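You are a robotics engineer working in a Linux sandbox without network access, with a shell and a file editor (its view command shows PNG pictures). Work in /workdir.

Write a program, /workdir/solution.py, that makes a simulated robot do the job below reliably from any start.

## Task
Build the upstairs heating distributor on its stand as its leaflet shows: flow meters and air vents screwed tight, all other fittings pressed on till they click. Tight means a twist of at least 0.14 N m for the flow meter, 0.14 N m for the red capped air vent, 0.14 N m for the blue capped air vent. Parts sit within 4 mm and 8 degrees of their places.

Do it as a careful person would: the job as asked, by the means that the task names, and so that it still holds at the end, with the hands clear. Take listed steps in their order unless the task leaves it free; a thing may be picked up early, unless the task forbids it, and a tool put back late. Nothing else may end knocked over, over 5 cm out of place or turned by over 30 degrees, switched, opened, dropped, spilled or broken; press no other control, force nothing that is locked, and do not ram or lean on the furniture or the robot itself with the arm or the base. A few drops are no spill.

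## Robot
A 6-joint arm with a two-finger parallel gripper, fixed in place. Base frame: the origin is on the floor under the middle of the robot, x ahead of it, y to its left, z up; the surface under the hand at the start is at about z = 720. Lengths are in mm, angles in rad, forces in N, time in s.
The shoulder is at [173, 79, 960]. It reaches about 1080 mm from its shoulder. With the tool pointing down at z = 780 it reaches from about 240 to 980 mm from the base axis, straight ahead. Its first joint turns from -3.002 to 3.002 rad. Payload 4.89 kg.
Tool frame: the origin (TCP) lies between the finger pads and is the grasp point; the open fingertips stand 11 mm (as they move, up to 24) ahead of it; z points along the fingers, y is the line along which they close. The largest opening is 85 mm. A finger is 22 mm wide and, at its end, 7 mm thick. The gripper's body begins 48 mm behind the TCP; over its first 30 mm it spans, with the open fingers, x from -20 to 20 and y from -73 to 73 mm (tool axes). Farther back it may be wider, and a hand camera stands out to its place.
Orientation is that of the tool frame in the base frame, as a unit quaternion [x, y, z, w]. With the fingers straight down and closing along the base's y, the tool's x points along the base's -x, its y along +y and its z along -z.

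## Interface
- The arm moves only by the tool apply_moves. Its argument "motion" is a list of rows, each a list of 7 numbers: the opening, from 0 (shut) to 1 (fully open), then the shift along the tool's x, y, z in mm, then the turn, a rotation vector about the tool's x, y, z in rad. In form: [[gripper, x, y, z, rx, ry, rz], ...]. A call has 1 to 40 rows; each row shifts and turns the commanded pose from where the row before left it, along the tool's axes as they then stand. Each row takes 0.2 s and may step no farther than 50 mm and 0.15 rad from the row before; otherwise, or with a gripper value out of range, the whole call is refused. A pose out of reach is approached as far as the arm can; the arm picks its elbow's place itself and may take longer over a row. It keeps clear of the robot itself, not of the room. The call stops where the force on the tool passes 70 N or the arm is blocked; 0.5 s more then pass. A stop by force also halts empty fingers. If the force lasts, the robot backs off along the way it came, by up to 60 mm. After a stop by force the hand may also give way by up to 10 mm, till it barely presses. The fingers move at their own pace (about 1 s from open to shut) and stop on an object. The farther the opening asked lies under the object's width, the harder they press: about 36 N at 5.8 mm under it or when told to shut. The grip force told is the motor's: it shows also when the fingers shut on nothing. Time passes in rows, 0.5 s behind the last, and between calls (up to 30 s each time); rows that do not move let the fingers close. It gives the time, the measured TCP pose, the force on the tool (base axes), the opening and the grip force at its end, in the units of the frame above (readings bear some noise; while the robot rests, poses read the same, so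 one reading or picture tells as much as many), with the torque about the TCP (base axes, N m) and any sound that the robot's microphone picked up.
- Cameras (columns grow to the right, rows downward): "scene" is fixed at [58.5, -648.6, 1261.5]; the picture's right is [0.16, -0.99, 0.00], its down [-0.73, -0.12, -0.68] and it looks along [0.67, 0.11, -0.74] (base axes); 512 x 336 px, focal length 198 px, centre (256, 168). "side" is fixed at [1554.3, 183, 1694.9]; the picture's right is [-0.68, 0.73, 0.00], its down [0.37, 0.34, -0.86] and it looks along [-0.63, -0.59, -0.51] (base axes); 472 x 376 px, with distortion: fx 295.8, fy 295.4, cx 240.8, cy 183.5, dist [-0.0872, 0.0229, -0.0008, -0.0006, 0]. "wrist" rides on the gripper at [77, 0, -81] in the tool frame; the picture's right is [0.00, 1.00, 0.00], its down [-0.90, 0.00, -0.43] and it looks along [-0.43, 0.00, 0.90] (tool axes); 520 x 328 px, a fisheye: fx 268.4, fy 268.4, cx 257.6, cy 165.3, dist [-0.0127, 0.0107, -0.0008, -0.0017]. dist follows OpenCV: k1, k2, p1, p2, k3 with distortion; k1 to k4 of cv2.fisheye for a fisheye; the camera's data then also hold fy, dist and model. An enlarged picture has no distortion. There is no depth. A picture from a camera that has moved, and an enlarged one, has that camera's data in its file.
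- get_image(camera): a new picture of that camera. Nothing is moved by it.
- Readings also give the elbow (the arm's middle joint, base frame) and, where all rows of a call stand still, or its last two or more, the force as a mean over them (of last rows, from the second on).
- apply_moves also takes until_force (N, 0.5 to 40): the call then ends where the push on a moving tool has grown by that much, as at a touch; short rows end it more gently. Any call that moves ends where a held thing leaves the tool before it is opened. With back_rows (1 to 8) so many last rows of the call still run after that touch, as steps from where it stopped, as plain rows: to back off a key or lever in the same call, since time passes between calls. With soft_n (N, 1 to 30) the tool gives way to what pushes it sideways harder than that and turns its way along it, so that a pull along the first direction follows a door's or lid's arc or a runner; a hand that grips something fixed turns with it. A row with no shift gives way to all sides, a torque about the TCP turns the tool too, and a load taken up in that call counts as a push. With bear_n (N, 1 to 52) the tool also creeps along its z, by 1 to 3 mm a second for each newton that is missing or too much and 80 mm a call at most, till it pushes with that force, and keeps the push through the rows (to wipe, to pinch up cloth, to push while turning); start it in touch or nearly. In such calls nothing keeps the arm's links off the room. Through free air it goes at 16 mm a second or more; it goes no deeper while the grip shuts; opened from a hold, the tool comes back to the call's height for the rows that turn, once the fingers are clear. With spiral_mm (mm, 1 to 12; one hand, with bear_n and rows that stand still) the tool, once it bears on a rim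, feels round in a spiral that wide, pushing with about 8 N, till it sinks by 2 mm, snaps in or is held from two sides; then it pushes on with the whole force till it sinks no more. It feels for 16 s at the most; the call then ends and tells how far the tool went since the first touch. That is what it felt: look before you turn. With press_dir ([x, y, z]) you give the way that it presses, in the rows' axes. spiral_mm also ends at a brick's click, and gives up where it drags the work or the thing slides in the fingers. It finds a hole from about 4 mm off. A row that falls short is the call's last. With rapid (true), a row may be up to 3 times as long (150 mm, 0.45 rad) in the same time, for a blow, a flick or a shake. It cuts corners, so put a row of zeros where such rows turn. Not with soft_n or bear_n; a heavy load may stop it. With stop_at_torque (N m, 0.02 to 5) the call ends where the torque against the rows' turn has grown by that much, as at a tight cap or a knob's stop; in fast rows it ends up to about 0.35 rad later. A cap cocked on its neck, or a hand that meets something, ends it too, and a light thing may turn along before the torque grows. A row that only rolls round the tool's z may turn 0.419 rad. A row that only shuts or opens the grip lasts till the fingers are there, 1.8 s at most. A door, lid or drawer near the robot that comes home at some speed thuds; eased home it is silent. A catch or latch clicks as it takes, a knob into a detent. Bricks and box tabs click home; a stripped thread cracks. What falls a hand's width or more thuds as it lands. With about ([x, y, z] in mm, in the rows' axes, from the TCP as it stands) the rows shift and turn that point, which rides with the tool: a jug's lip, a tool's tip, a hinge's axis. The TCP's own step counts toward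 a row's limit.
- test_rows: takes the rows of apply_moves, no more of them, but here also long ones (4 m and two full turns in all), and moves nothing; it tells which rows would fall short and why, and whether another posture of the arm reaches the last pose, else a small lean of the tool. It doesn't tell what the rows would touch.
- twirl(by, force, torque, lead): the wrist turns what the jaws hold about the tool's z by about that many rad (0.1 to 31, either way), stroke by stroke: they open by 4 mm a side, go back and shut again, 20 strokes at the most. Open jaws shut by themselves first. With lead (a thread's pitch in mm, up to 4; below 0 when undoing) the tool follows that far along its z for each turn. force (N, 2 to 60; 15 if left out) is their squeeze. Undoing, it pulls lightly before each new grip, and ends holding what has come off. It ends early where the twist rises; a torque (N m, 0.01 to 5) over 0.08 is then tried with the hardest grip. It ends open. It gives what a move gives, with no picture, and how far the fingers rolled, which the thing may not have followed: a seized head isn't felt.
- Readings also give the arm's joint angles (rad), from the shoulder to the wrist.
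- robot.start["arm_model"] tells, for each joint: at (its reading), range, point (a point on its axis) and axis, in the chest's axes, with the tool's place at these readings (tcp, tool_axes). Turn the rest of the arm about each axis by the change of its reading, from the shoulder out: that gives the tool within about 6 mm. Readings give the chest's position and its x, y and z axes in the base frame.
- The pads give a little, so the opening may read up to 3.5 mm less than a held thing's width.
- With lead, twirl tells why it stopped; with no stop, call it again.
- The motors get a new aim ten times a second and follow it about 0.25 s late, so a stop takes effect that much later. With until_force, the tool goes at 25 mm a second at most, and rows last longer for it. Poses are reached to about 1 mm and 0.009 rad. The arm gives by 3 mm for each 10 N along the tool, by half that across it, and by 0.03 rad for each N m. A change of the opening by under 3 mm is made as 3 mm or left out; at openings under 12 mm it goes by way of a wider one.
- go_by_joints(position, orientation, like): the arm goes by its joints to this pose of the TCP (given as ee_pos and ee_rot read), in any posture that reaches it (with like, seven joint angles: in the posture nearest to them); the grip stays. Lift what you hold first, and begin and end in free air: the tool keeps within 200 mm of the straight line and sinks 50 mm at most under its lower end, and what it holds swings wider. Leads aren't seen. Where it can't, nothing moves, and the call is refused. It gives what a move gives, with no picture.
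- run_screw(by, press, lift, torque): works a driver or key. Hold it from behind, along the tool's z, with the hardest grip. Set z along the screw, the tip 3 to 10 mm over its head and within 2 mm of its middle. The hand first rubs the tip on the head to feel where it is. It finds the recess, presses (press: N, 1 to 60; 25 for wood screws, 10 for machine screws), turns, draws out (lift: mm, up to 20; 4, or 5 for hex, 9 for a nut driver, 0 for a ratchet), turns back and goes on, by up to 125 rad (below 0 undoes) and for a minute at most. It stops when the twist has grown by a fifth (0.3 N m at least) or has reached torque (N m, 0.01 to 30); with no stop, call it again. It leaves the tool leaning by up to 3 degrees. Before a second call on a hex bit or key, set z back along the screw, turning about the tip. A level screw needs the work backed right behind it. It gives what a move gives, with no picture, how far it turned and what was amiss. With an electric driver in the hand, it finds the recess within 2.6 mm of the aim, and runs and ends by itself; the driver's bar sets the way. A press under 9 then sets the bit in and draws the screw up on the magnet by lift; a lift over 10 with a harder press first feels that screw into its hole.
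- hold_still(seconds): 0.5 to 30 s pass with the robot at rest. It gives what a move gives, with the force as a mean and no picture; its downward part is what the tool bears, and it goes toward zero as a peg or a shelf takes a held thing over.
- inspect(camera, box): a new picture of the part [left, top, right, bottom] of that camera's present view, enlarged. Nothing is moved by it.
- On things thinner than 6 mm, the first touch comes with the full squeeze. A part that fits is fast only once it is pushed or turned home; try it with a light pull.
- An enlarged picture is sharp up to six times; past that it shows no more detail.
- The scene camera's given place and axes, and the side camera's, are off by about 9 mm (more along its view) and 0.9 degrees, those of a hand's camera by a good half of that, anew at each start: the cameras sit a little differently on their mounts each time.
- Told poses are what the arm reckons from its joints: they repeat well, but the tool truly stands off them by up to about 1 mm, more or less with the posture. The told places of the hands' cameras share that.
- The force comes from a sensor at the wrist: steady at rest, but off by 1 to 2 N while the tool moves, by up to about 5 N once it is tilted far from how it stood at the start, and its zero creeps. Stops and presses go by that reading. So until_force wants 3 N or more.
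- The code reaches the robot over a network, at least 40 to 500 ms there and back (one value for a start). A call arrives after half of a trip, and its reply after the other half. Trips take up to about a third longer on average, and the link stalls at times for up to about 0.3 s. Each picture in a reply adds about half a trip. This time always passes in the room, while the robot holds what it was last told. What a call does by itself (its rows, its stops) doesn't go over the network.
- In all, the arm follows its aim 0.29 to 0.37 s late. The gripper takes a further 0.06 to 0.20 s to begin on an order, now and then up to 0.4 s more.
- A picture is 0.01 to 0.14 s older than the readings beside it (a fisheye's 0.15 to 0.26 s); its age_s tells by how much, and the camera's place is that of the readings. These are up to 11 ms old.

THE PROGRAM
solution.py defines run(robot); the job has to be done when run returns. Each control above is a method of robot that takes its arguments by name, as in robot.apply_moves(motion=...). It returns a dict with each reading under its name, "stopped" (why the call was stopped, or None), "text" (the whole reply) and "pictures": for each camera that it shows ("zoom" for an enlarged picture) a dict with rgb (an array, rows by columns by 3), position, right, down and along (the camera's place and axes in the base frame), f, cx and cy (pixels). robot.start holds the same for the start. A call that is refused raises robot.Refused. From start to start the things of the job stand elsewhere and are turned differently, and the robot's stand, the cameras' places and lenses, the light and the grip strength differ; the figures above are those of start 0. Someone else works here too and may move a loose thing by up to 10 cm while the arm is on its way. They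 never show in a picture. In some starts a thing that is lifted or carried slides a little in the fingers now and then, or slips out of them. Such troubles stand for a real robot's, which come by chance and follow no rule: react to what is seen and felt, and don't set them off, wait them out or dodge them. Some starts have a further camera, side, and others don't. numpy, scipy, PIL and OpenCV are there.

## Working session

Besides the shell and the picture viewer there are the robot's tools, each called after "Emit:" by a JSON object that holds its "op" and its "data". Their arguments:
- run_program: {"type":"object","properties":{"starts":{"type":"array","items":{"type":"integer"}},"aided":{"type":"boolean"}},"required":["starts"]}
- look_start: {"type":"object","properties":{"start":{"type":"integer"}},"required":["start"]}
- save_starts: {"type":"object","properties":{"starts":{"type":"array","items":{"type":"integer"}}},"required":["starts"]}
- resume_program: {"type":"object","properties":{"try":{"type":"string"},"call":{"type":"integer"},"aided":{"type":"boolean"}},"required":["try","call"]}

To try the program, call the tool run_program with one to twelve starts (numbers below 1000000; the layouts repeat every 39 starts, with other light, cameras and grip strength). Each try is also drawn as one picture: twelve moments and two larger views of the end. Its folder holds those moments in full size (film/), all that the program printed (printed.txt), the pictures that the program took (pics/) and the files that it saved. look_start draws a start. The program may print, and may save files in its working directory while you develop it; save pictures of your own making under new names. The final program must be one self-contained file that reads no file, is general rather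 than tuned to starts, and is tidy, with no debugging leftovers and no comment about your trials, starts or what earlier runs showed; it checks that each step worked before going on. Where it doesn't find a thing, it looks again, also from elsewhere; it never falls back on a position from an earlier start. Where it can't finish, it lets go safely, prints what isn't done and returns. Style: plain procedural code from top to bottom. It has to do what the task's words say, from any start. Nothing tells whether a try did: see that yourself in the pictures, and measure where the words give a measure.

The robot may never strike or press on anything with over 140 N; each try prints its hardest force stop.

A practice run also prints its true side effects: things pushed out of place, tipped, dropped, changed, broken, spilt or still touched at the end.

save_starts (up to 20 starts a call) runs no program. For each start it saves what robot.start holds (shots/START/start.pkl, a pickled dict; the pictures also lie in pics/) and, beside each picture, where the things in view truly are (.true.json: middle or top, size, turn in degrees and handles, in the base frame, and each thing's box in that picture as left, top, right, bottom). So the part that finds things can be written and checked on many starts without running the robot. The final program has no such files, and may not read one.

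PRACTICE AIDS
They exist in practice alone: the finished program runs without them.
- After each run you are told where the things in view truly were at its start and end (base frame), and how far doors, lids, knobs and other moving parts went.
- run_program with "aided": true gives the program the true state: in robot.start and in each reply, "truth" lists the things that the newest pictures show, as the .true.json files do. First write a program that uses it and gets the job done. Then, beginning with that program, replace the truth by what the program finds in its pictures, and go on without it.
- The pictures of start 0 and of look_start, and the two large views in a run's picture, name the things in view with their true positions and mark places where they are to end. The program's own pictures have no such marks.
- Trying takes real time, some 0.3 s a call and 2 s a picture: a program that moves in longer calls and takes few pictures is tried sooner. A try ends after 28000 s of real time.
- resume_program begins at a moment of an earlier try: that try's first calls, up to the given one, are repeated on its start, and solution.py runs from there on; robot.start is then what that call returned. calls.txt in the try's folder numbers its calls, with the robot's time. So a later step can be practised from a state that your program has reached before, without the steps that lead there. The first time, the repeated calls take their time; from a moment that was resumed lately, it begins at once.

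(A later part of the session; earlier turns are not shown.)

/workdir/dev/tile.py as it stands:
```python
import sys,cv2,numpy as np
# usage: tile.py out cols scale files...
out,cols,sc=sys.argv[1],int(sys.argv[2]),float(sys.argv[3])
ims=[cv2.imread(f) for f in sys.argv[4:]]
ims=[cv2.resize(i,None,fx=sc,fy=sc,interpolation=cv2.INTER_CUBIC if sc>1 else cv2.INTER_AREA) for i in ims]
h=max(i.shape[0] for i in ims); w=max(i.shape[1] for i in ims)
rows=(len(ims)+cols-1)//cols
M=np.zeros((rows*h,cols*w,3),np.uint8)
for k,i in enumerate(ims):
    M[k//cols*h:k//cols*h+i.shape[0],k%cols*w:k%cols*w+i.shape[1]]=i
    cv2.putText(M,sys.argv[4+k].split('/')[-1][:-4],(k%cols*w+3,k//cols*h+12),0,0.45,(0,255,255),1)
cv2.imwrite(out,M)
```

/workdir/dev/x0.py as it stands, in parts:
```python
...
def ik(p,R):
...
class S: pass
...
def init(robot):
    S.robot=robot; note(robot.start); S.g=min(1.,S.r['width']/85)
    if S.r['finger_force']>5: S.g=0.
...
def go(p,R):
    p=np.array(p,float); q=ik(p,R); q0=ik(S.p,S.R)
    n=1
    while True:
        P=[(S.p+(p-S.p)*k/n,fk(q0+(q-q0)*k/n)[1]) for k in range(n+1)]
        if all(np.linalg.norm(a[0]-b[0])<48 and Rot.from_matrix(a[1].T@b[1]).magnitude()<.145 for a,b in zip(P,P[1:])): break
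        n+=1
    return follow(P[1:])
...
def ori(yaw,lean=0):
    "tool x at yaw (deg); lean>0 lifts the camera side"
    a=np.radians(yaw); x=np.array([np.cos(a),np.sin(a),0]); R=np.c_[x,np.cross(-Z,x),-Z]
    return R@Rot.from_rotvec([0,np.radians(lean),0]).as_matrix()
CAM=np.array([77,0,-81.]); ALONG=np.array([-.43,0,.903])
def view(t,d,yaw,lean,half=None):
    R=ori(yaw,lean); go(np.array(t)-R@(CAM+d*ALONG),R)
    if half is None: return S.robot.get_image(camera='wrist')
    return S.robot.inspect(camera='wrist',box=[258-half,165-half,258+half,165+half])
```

Emit:
{"op": "run_program", "data": {"starts": [18]}}

```text
start 18: the program crashed; ended at 72 s after 37 calls; force stops 0; side effects: none; picture: runs/005_start18/film.png
truly, at the start (base frame, mm): flow bar middle [559.0, -66.0, 750.0], turned -90.0 degrees; return bar middle [496.0, -66.0, 750.0], turned -90.0 degrees; saddle clip middle [809.0, 303.0, 731.0], turned -139.0 degrees; saddle clip middle [757.0, 193.0, 731.0], turned 41.0 degrees; saddle clip middle [614.0, 14.0, 731.0], turned -3.0 degrees; saddle clip middle [819.0, 134.0, 731.0], turned -170.0 degrees; flow meter middle [795.0, -374.0, 733.0], turned -37.0 degrees; flow meter middle [818.0, -48.0, 733.0], turned 61.0 degrees; flow meter middle [497.0, -442.0, 733.0], turned -177.0 degrees; flow meter middle [643.0, -391.0, 733.0], turned 6.0 degrees; red capped air vent middle [541.0, -319.0, 735.0], turned -27.0 degrees; blue capped air vent middle [519.0, 334.0, 735.0], turned 129.0 degrees; valve actuator middle [823.0, -129.0, 740.0], turned 64.0 degrees; valve actuator middle [637.0, -459.0, 740.0], turned -137.0 degrees; valve actuator middle [502.0, -385.0, 740.0], turned -177.0 degrees; valve actuator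 middle [694.0, -538.0, 740.0], turned -18.0 degrees
truly, at the end (base frame, mm): flow bar middle [559.0, -66.0, 750.0], turned -90.0 degrees; return bar middle [496.0, -66.0, 750.0], turned -90.0 degrees; saddle clip middle [809.0, 303.0, 731.0], turned -139.0 degrees; saddle clip middle [757.0, 193.0, 731.0], turned 41.0 degrees; saddle clip middle [614.0, 14.0, 731.0], turned -3.0 degrees; saddle clip middle [819.0, 134.0, 731.0], turned -170.0 degrees; flow meter middle [795.0, -374.0, 733.0], turned -37.0 degrees; flow meter middle [818.0, -48.0, 733.0], turned 61.0 degrees; flow meter middle [497.0, -442.0, 733.0], turned -177.0 degrees; flow meter middle [643.0, -391.0, 733.0], turned 6.0 degrees; red capped air vent middle [541.0, -319.0, 735.0], turned -27.0 degrees; blue capped air vent middle [519.0, 334.0, 735.0], turned 129.0 degrees; valve actuator middle [823.0, -129.0, 740.0], turned 64.0 degrees; valve actuator middle [637.0, -459.0, 740.0], turned -137.0 degrees; valve actuator middle [502.0, -385.0, 740.0], turned -177.0 degrees; valve actuator middle [694.0, -538.0, 740.0], turned -18.0 degrees
[672.3, -61.1, 1004.3] None 1.50 times; it has an f, cx and cy of its own 4.204673528671265
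[640.9, -91.2, 1003.9] None 1.50 times; it has an f, cx and cy of its own 8.348371267318726
[639.8, -27.2, 1003.2] None 1.50 times; it has an f, cx and cy of its own 12.876807451248169
[553.5, -60.3, 992.0] None 1.50 times; it has an f, cx and cy of its own 16.121054649353027
[702.1, -167.8, 976.1] None 1.50 times; it has an f, cx and cy of its own 20.371777534484863
[702.0, 48.1, 976.8] None 1.50 times; it has an f, cx and cy of its own 23.625754356384277
[659.7, -25.4, 1002.7] None 1.50 times; it has an f, cx and cy of its own 27.927942752838135
[660.1, -94.4, 1002.8] None 1.50 times; it has an f, cx and cy of its own 33.13459229469299
0.45 times; it has an f, cx and cy of its own
1.27 times; it has an f, cx and cy of its own
4.19 times; it has an f, cx and cy of its own
[700, 25, 750] [734.1, 24.8, 903.9] None 3.54 times; it has an f, cx and cy of its own 57.70327186584473
[700, 25, 750] [700.0, -59.4, 882.6] None 3.54 times; it has an f, cx and cy of its own 63.825663328170776
Traceback (most recent call last):
  File "solution.py", line 86, in run
    go(np.r_[S.p[:2],max(S.p[2],920)],S.R); R=ori(yaw,lean); p=np.array(t)-R@(CAM+d*ALONG); go(np.r_[p[:2],max(p[2],920)],R)
                                                                                            ~~^^^^^^^^^^^^^^^^^^^^^^^^^^^^^^
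  File "solution.py", line 50, in go
    P=[(S.p+(p-S.p)*k/n,fk(q0+(q-q0)*k/n)[1]) for k in range(n+1)]
                               ~^~~
TypeError: unsupported operand type(s) for -: 'NoneType' and 'float'
```

```bash
cd /workdir; ls runs
```

```text
002_start1
004_start6
005_start18
```

```bash
cd /workdir; ls runs/005_start18/pics/*.png | xargs -n1 basename | tr '\n' ' '; cat runs/005_start18/pics/01[012]_zoom.json;  python3 dev/tile.py view/a.png 4 0.9 runs/005_start18/pics/00[1-8]_zoom.png runs/005_start18/pics/01[0-2]_zoom.png runs/005_start18/pics/009_wrist.png; python3 dev/tile.py view/b.png 3 1.2 runs/005_start18/pics/01[3-7]_zoom.png
```

```text
000_scene.png 000_side.png 000_wrist.png 002_zoom.png 005_zoom.png 008_zoom.png 010_zoom.png 013_zoom.png 015_zoom.png 018_zoom.png 021_zoom.png 022_wrist.png 023_zoom.png 024_zoom.png 025_zoom.png 028_zoom.png 030_zoom.png 035_zoom.png 041_zoom.png 046_zoom.png {"position": [476.4, -60.2, 1073.8], "right": [0.0022, 1.0, 0.0033], "down": [0.9007, -0.0034, 0.4343], "along": [0.4343, 0.0019, -0.9007], "f": 401.9, "cx": 258.9, "cy": 260.5, "age_s": 0.232}[ WARN:0@0.036] global loadsave.cpp:275 findDecoder imread_('runs/005_start18/pics/009_wrist.png'): can't open/read file: check file path/integrity
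Traceback (most recent call last):
  File "/workdir/dev/tile.py", line 5, in <module>
    ims=[cv2.resize(i,None,fx=sc,fy=sc,interpolation=cv2.INTER_CUBIC if sc>1 else cv2.INTER_AREA) for i in ims]
         ~~~~~~~~~~^^^^^^^^^^^^^^^^^^^^^^^^^^^^^^^^^^^^^^^^^^^^^^^^^^^^^^^^^^^^^^^^^^^^^^^^^^^^^^
cv2.error: OpenCV(4.12.0) /io/opencv/modules/imgproc/src/resize.cpp:4208: error: (-215:Assertion failed) !ssize.empty() in function 'resize'
```

View /workdir/view/a.png

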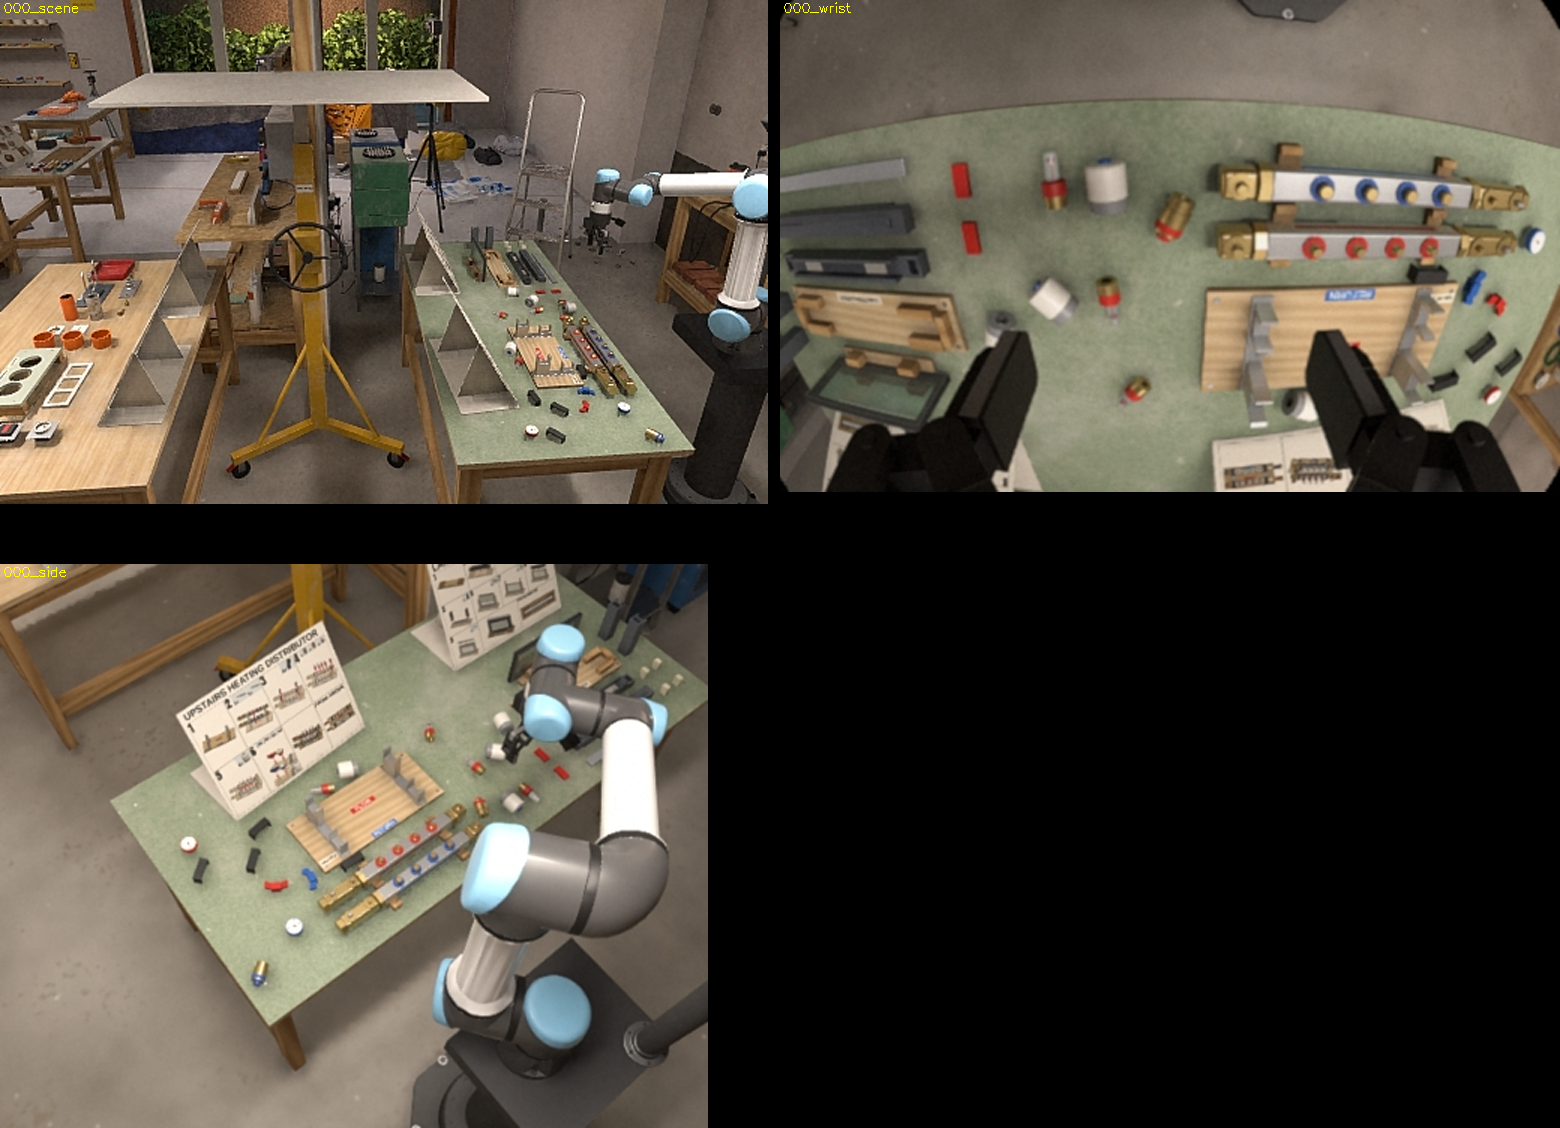

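View /workdir/view/b.png

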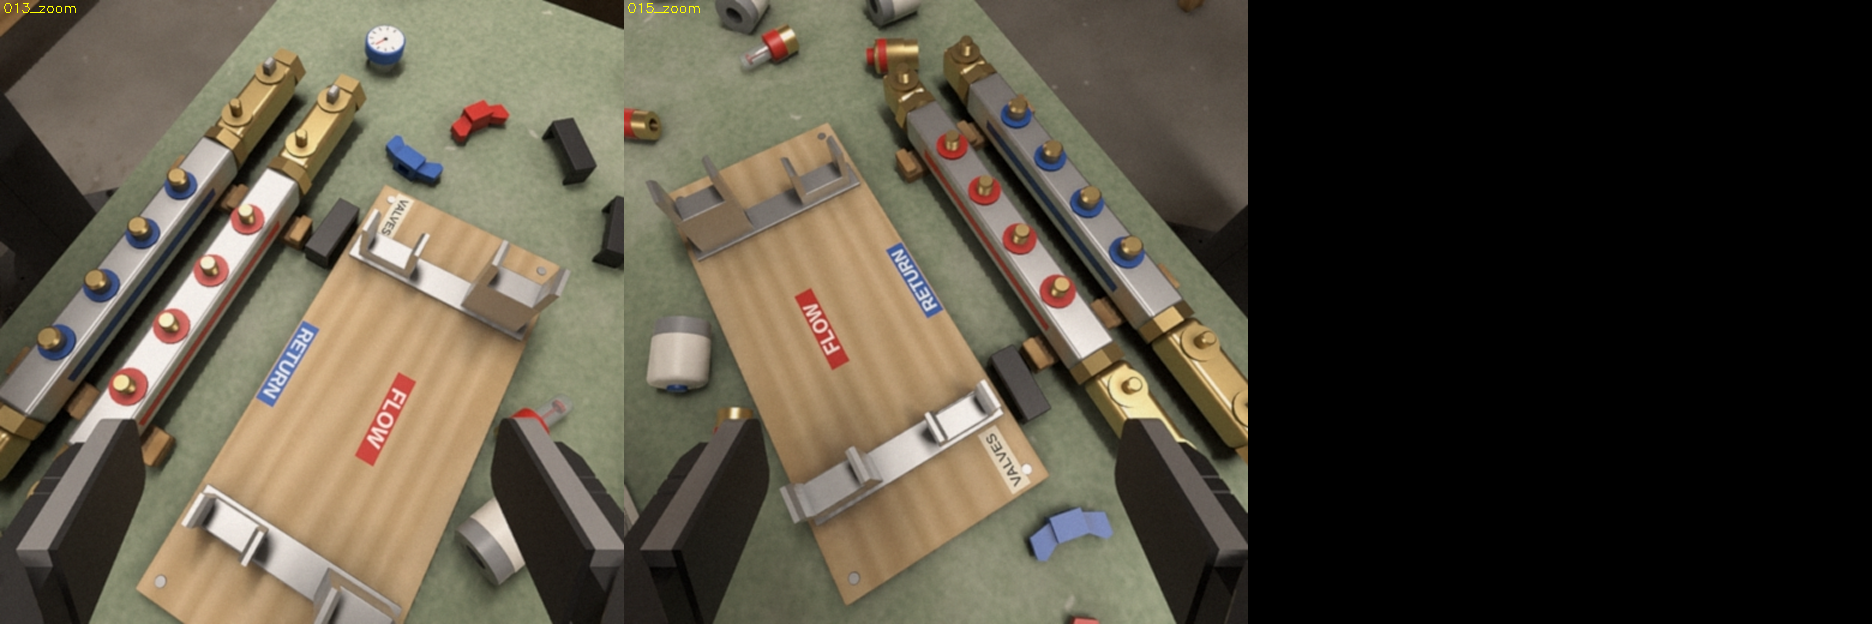

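```bash
cd /workdir; cd runs/005_start18/pics; python3 /workdir/dev/tile.py /workdir/view/a.png 3 1.15 0{28,30,35,41,46,24}_zoom.png; cat 02[345]_zoom.json 028_zoom.json; cat ../calls.txt | head -20
```

```text
{"position": [691.0, -147.4, 1096.9], "right": [-0.8661, -0.5, 0.0026], "down": [-0.4816, 0.8357, 0.2642], "along": [-0.1343, 0.2275, -0.9645], "f": 121.3, "cx": 259.8, "cy": 259.8, "age_s": 0.234}{"position": [691.0, -147.4, 1096.9], "right": [-0.8661, -0.4999, 0.0026], "down": [-0.4816, 0.8357, 0.2642], "along": [-0.1343, 0.2275, -0.9645], "f": 341.7, "cx": 254.7, "cy": 198.7, "age_s": 0.216}{"position": [691.0, -147.4, 1096.9], "right": [-0.8661, -0.5, 0.0026], "down": [-0.4816, 0.8357, 0.2642], "along": [-0.1343, 0.2275, -0.9645], "f": 1124.3, "cx": 379.8, "cy": 283.6, "age_s": 0.243}{"position": [1428.0, 1554.7, 1952.9], "right": [-0.9965, 0.083, 0.0], "down": [0.0369, 0.4432, -0.8956], "along": [-0.0743, -0.8926, -0.4448], "f": 2010.6, "cx": -484.2, "cy": -15.8, "age_s": 0.117}1 3.0 s apply_moves
2 3.3 s inspect
3 7.6 s apply_moves
4 7.9 s inspect
5 13.6 s apply_moves
6 13.9 s inspect
7 17.3 s apply_moves
8 17.6 s inspect
9 20.8 s apply_moves
10 21.1 s inspect
11 25.1 s apply_moves
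12 25.4 s inspect
13 31.1 s apply_moves
14 31.4 s inspect
15 38.5 s apply_moves
16 38.8 s inspect
17 39.2 s get_image
18 39.7 s inspect
19 40.1 s inspect
20 40.6 s inspect
```

View /workdir/view/a.png

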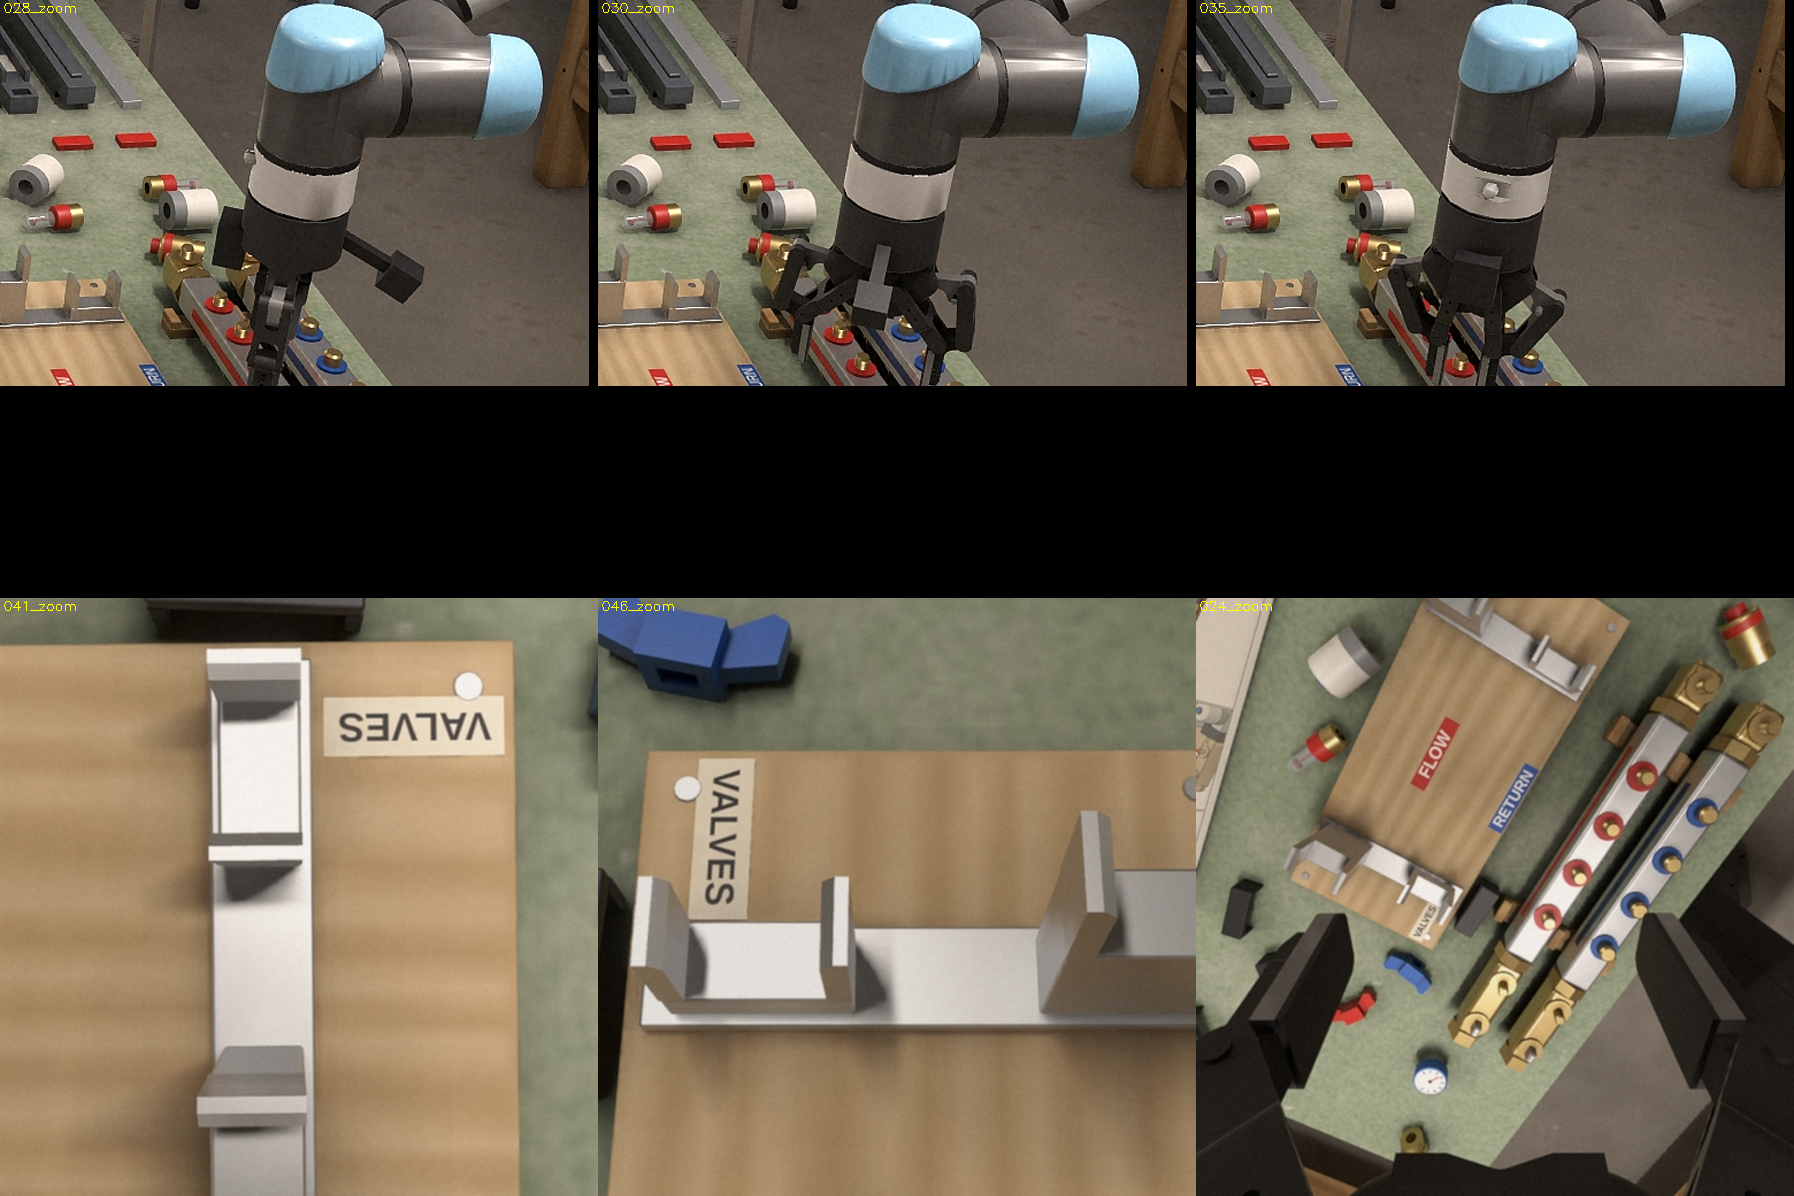

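```bash
cd /workdir; cat dev/x0.py > solution.py; cat >> solution.py <<'E'
def run(robot):
    init(robot); t0=time.time()
    for t,d,yaw,lean,h in [([700,25,760],300,90,-35,80),([700,25,760],300,180,-30,80),([700,-195,760],300,180,25,80),([700,-195,760],300,-90,-35,80),
        ([528,90,770],240,180,25,80),([528,90,770],260,180,-30,80),([528,-220,770],240,180,25,80),([528,-220,770],260,180,-35,80),([528,-70,770],260,180,-40,85),([528,-70,770],260,180,25,85),
        ([500,-415,735],220,180,25,65),([500,-415,735],260,180,-25,60),([500,-415,735],260,20,-30,60),([541,-319,735],220,-117,25,45),([541,-319,735],260,153,-25,35),([519,334,735],220,-140,25,45),
        ([650,150,730],220,180,25,70),([650,150,730],260,180,-25,60),([650,150,730],260,-90,-25,60),([757,193,731],250,41,-30,40),([757,193,731],250,131,-30,40),([555,195,731],220,180,25,40),([555,195,731],250,150,-40,35),([860,-60,850],480,180,-10,140),([860,-60,850],480,120,-10,140),([860,-60,850],480,-120,-10,140)]:
        R=ori(yaw,lean); p=np.array(t)-R@(CAM+d*ALONG)
        if ik(p,R) is None or ik(np.r_[p[:2],max(p[2],920)],R) is None: print('skip',t); continue
        go(np.r_[S.p[:2],max(S.p[2],920)],S.R);  go(np.r_[p[:2],max(p[2],920)],R)
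        r=view(t,d,yaw,lean,h); print(t,S.r['ee_pos'],S.r['stopped'])
    go(np.r_[S.p[:2],1000],S.R)
E
```

```text
(no output)
```

Emit:
{"op": "run_program", "data": {"starts": [18], "aided": true}}

```text
start 18: the program ran to its end; ended at 157 s after 101 calls; force stops 0; side effects: none; picture: runs/006_start18/film.png
truly, at the start (base frame, mm): flow bar middle [559.0, -66.0, 750.0], turned -90.0 degrees; return bar middle [496.0, -66.0, 750.0], turned -90.0 degrees; saddle clip middle [809.0, 303.0, 731.0], turned -139.0 degrees; saddle clip middle [757.0, 193.0, 731.0], turned 41.0 degrees; saddle clip middle [614.0, 14.0, 731.0], turned -3.0 degrees; saddle clip middle [819.0, 134.0, 731.0], turned -170.0 degrees; flow meter middle [795.0, -374.0, 733.0], turned -37.0 degrees; flow meter middle [818.0, -48.0, 733.0], turned 61.0 degrees; flow meter middle [497.0, -442.0, 733.0], turned -177.0 degrees; flow meter middle [643.0, -391.0, 733.0], turned 6.0 degrees; red capped air vent middle [541.0, -319.0, 735.0], turned -27.0 degrees; blue capped air vent middle [519.0, 334.0, 735.0], turned 129.0 degrees; valve actuator middle [823.0, -129.0, 740.0], turned 64.0 degrees; valve actuator middle [637.0, -459.0, 740.0], turned -137.0 degrees; valve actuator middle [502.0, -385.0, 740.0], turned -177.0 degrees; valve actuator middle [694.0, -538.0, 740.0], turned -18.0 degrees
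truly, at the end (base frame, mm): flow bar middle [559.0, -66.0, 750.0], turned -90.0 degrees; return bar middle [496.0, -66.0, 750.0], turned -90.0 degrees; saddle clip middle [809.0, 303.0, 731.0], turned -139.0 degrees; saddle clip middle [757.0, 193.0, 731.0], turned 41.0 degrees; saddle clip middle [614.0, 14.0, 731.0], turned -3.0 degrees; saddle clip middle [819.0, 134.0, 731.0], turned -170.0 degrees; flow meter middle [795.0, -374.0, 733.0], turned -37.0 degrees; flow meter middle [818.0, -48.0, 733.0], turned 61.0 degrees; flow meter middle [497.0, -442.0, 733.0], turned -177.0 degrees; flow meter middle [643.0, -391.0, 733.0], turned 6.0 degrees; red capped air vent middle [541.0, -319.0, 735.0], turned -27.0 degrees; blue capped air vent middle [519.0, 334.0, 735.0], turned 129.0 degrees; valve actuator middle [823.0, -129.0, 740.0], turned 64.0 degrees; valve actuator middle [637.0, -459.0, 740.0], turned -137.0 degrees; valve actuator middle [502.0, -385.0, 740.0], turned -177.0 degrees; valve actuator middle [694.0, -538.0, 740.0], turned -18.0 degrees
[700, 25, 760] [700.0, 176.6, 885.4] None
[700, 25, 760] [560.5, 24.8, 897.5] None
[700, -195, 760] [733.7, -194.4, 953.6] None
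[700, -195, 760] [699.7, -346.4, 885.0] None
[528, 90, 770] [561.6, 90.0, 904.3] None
[528, 90, 770] [421.5, 89.9, 885.3] None
[528, -220, 770] [561.8, -219.4, 904.7] None
[528, -220, 770] [411.2, -220.2, 876.6] None
[528, -70, 770] [405.2, -125.3, 919.4] None
[528, -70, 770] [560.9, -69.7, 924.0] None
[500, -415, 735] [533.7, -414.6, 849.4] None
[500, -415, 735] [403.3, -415.3, 859.3] None
[500, -415, 735] [600.4, -378.3, 850.2] None
[541, -319, 735] [555.5, -289.2, 849.2] None
[541, -319, 735] [455.2, -274.8, 859.5] None
[519, 334, 735] [544.3, 356.6, 849.9] None
[650, 150, 730] [683.7, 149.1, 844.4] None
[650, 150, 730] [553.2, 150.1, 854.5] None
[650, 150, 730] [649.7, 53.4, 854.6] None
skip [757, 193, 731]
[757, 193, 731] [692.6, 267.9, 840.5] None
[555, 195, 731] [588.8, 195.3, 844.3] None
[555, 195, 731] [454.9, 252.6, 822.2] None
[860, -60, 850] [670.8, -59.9, 1174.8] None
[860, -60, 850] [765.7, 102.8, 1175.0] None
[860, -60, 850] [765.9, -222.8, 1175.1] None
```

```bash
cd /workdir; cd runs/006*/pics; ls *zoom.png | tr '\n' ' '; python3 /workdir/dev/tile.py /workdir/view/a.png 4 0.95 $(ls *zoom.png | head -12); python3 /workdir/dev/tile.py /workdir/view/b.png 4 0.95 $(ls *zoom.png | tail -n +13| head -12)
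```

```text
005_zoom.png 010_zoom.png 015_zoom.png 020_zoom.png 025_zoom.png 030_zoom.png 035_zoom.png 040_zoom.png 044_zoom.png 049_zoom.png 054_zoom.png 059_zoom.png 065_zoom.png 070_zoom.png 075_zoom.png 080_zoom.png 085_zoom.png 090_zoom.png 095_zoom.png 100_zoom.png 105_zoom.png 109_zoom.png 114_zoom.png 119_zoom.png 123_zoom.png 
```

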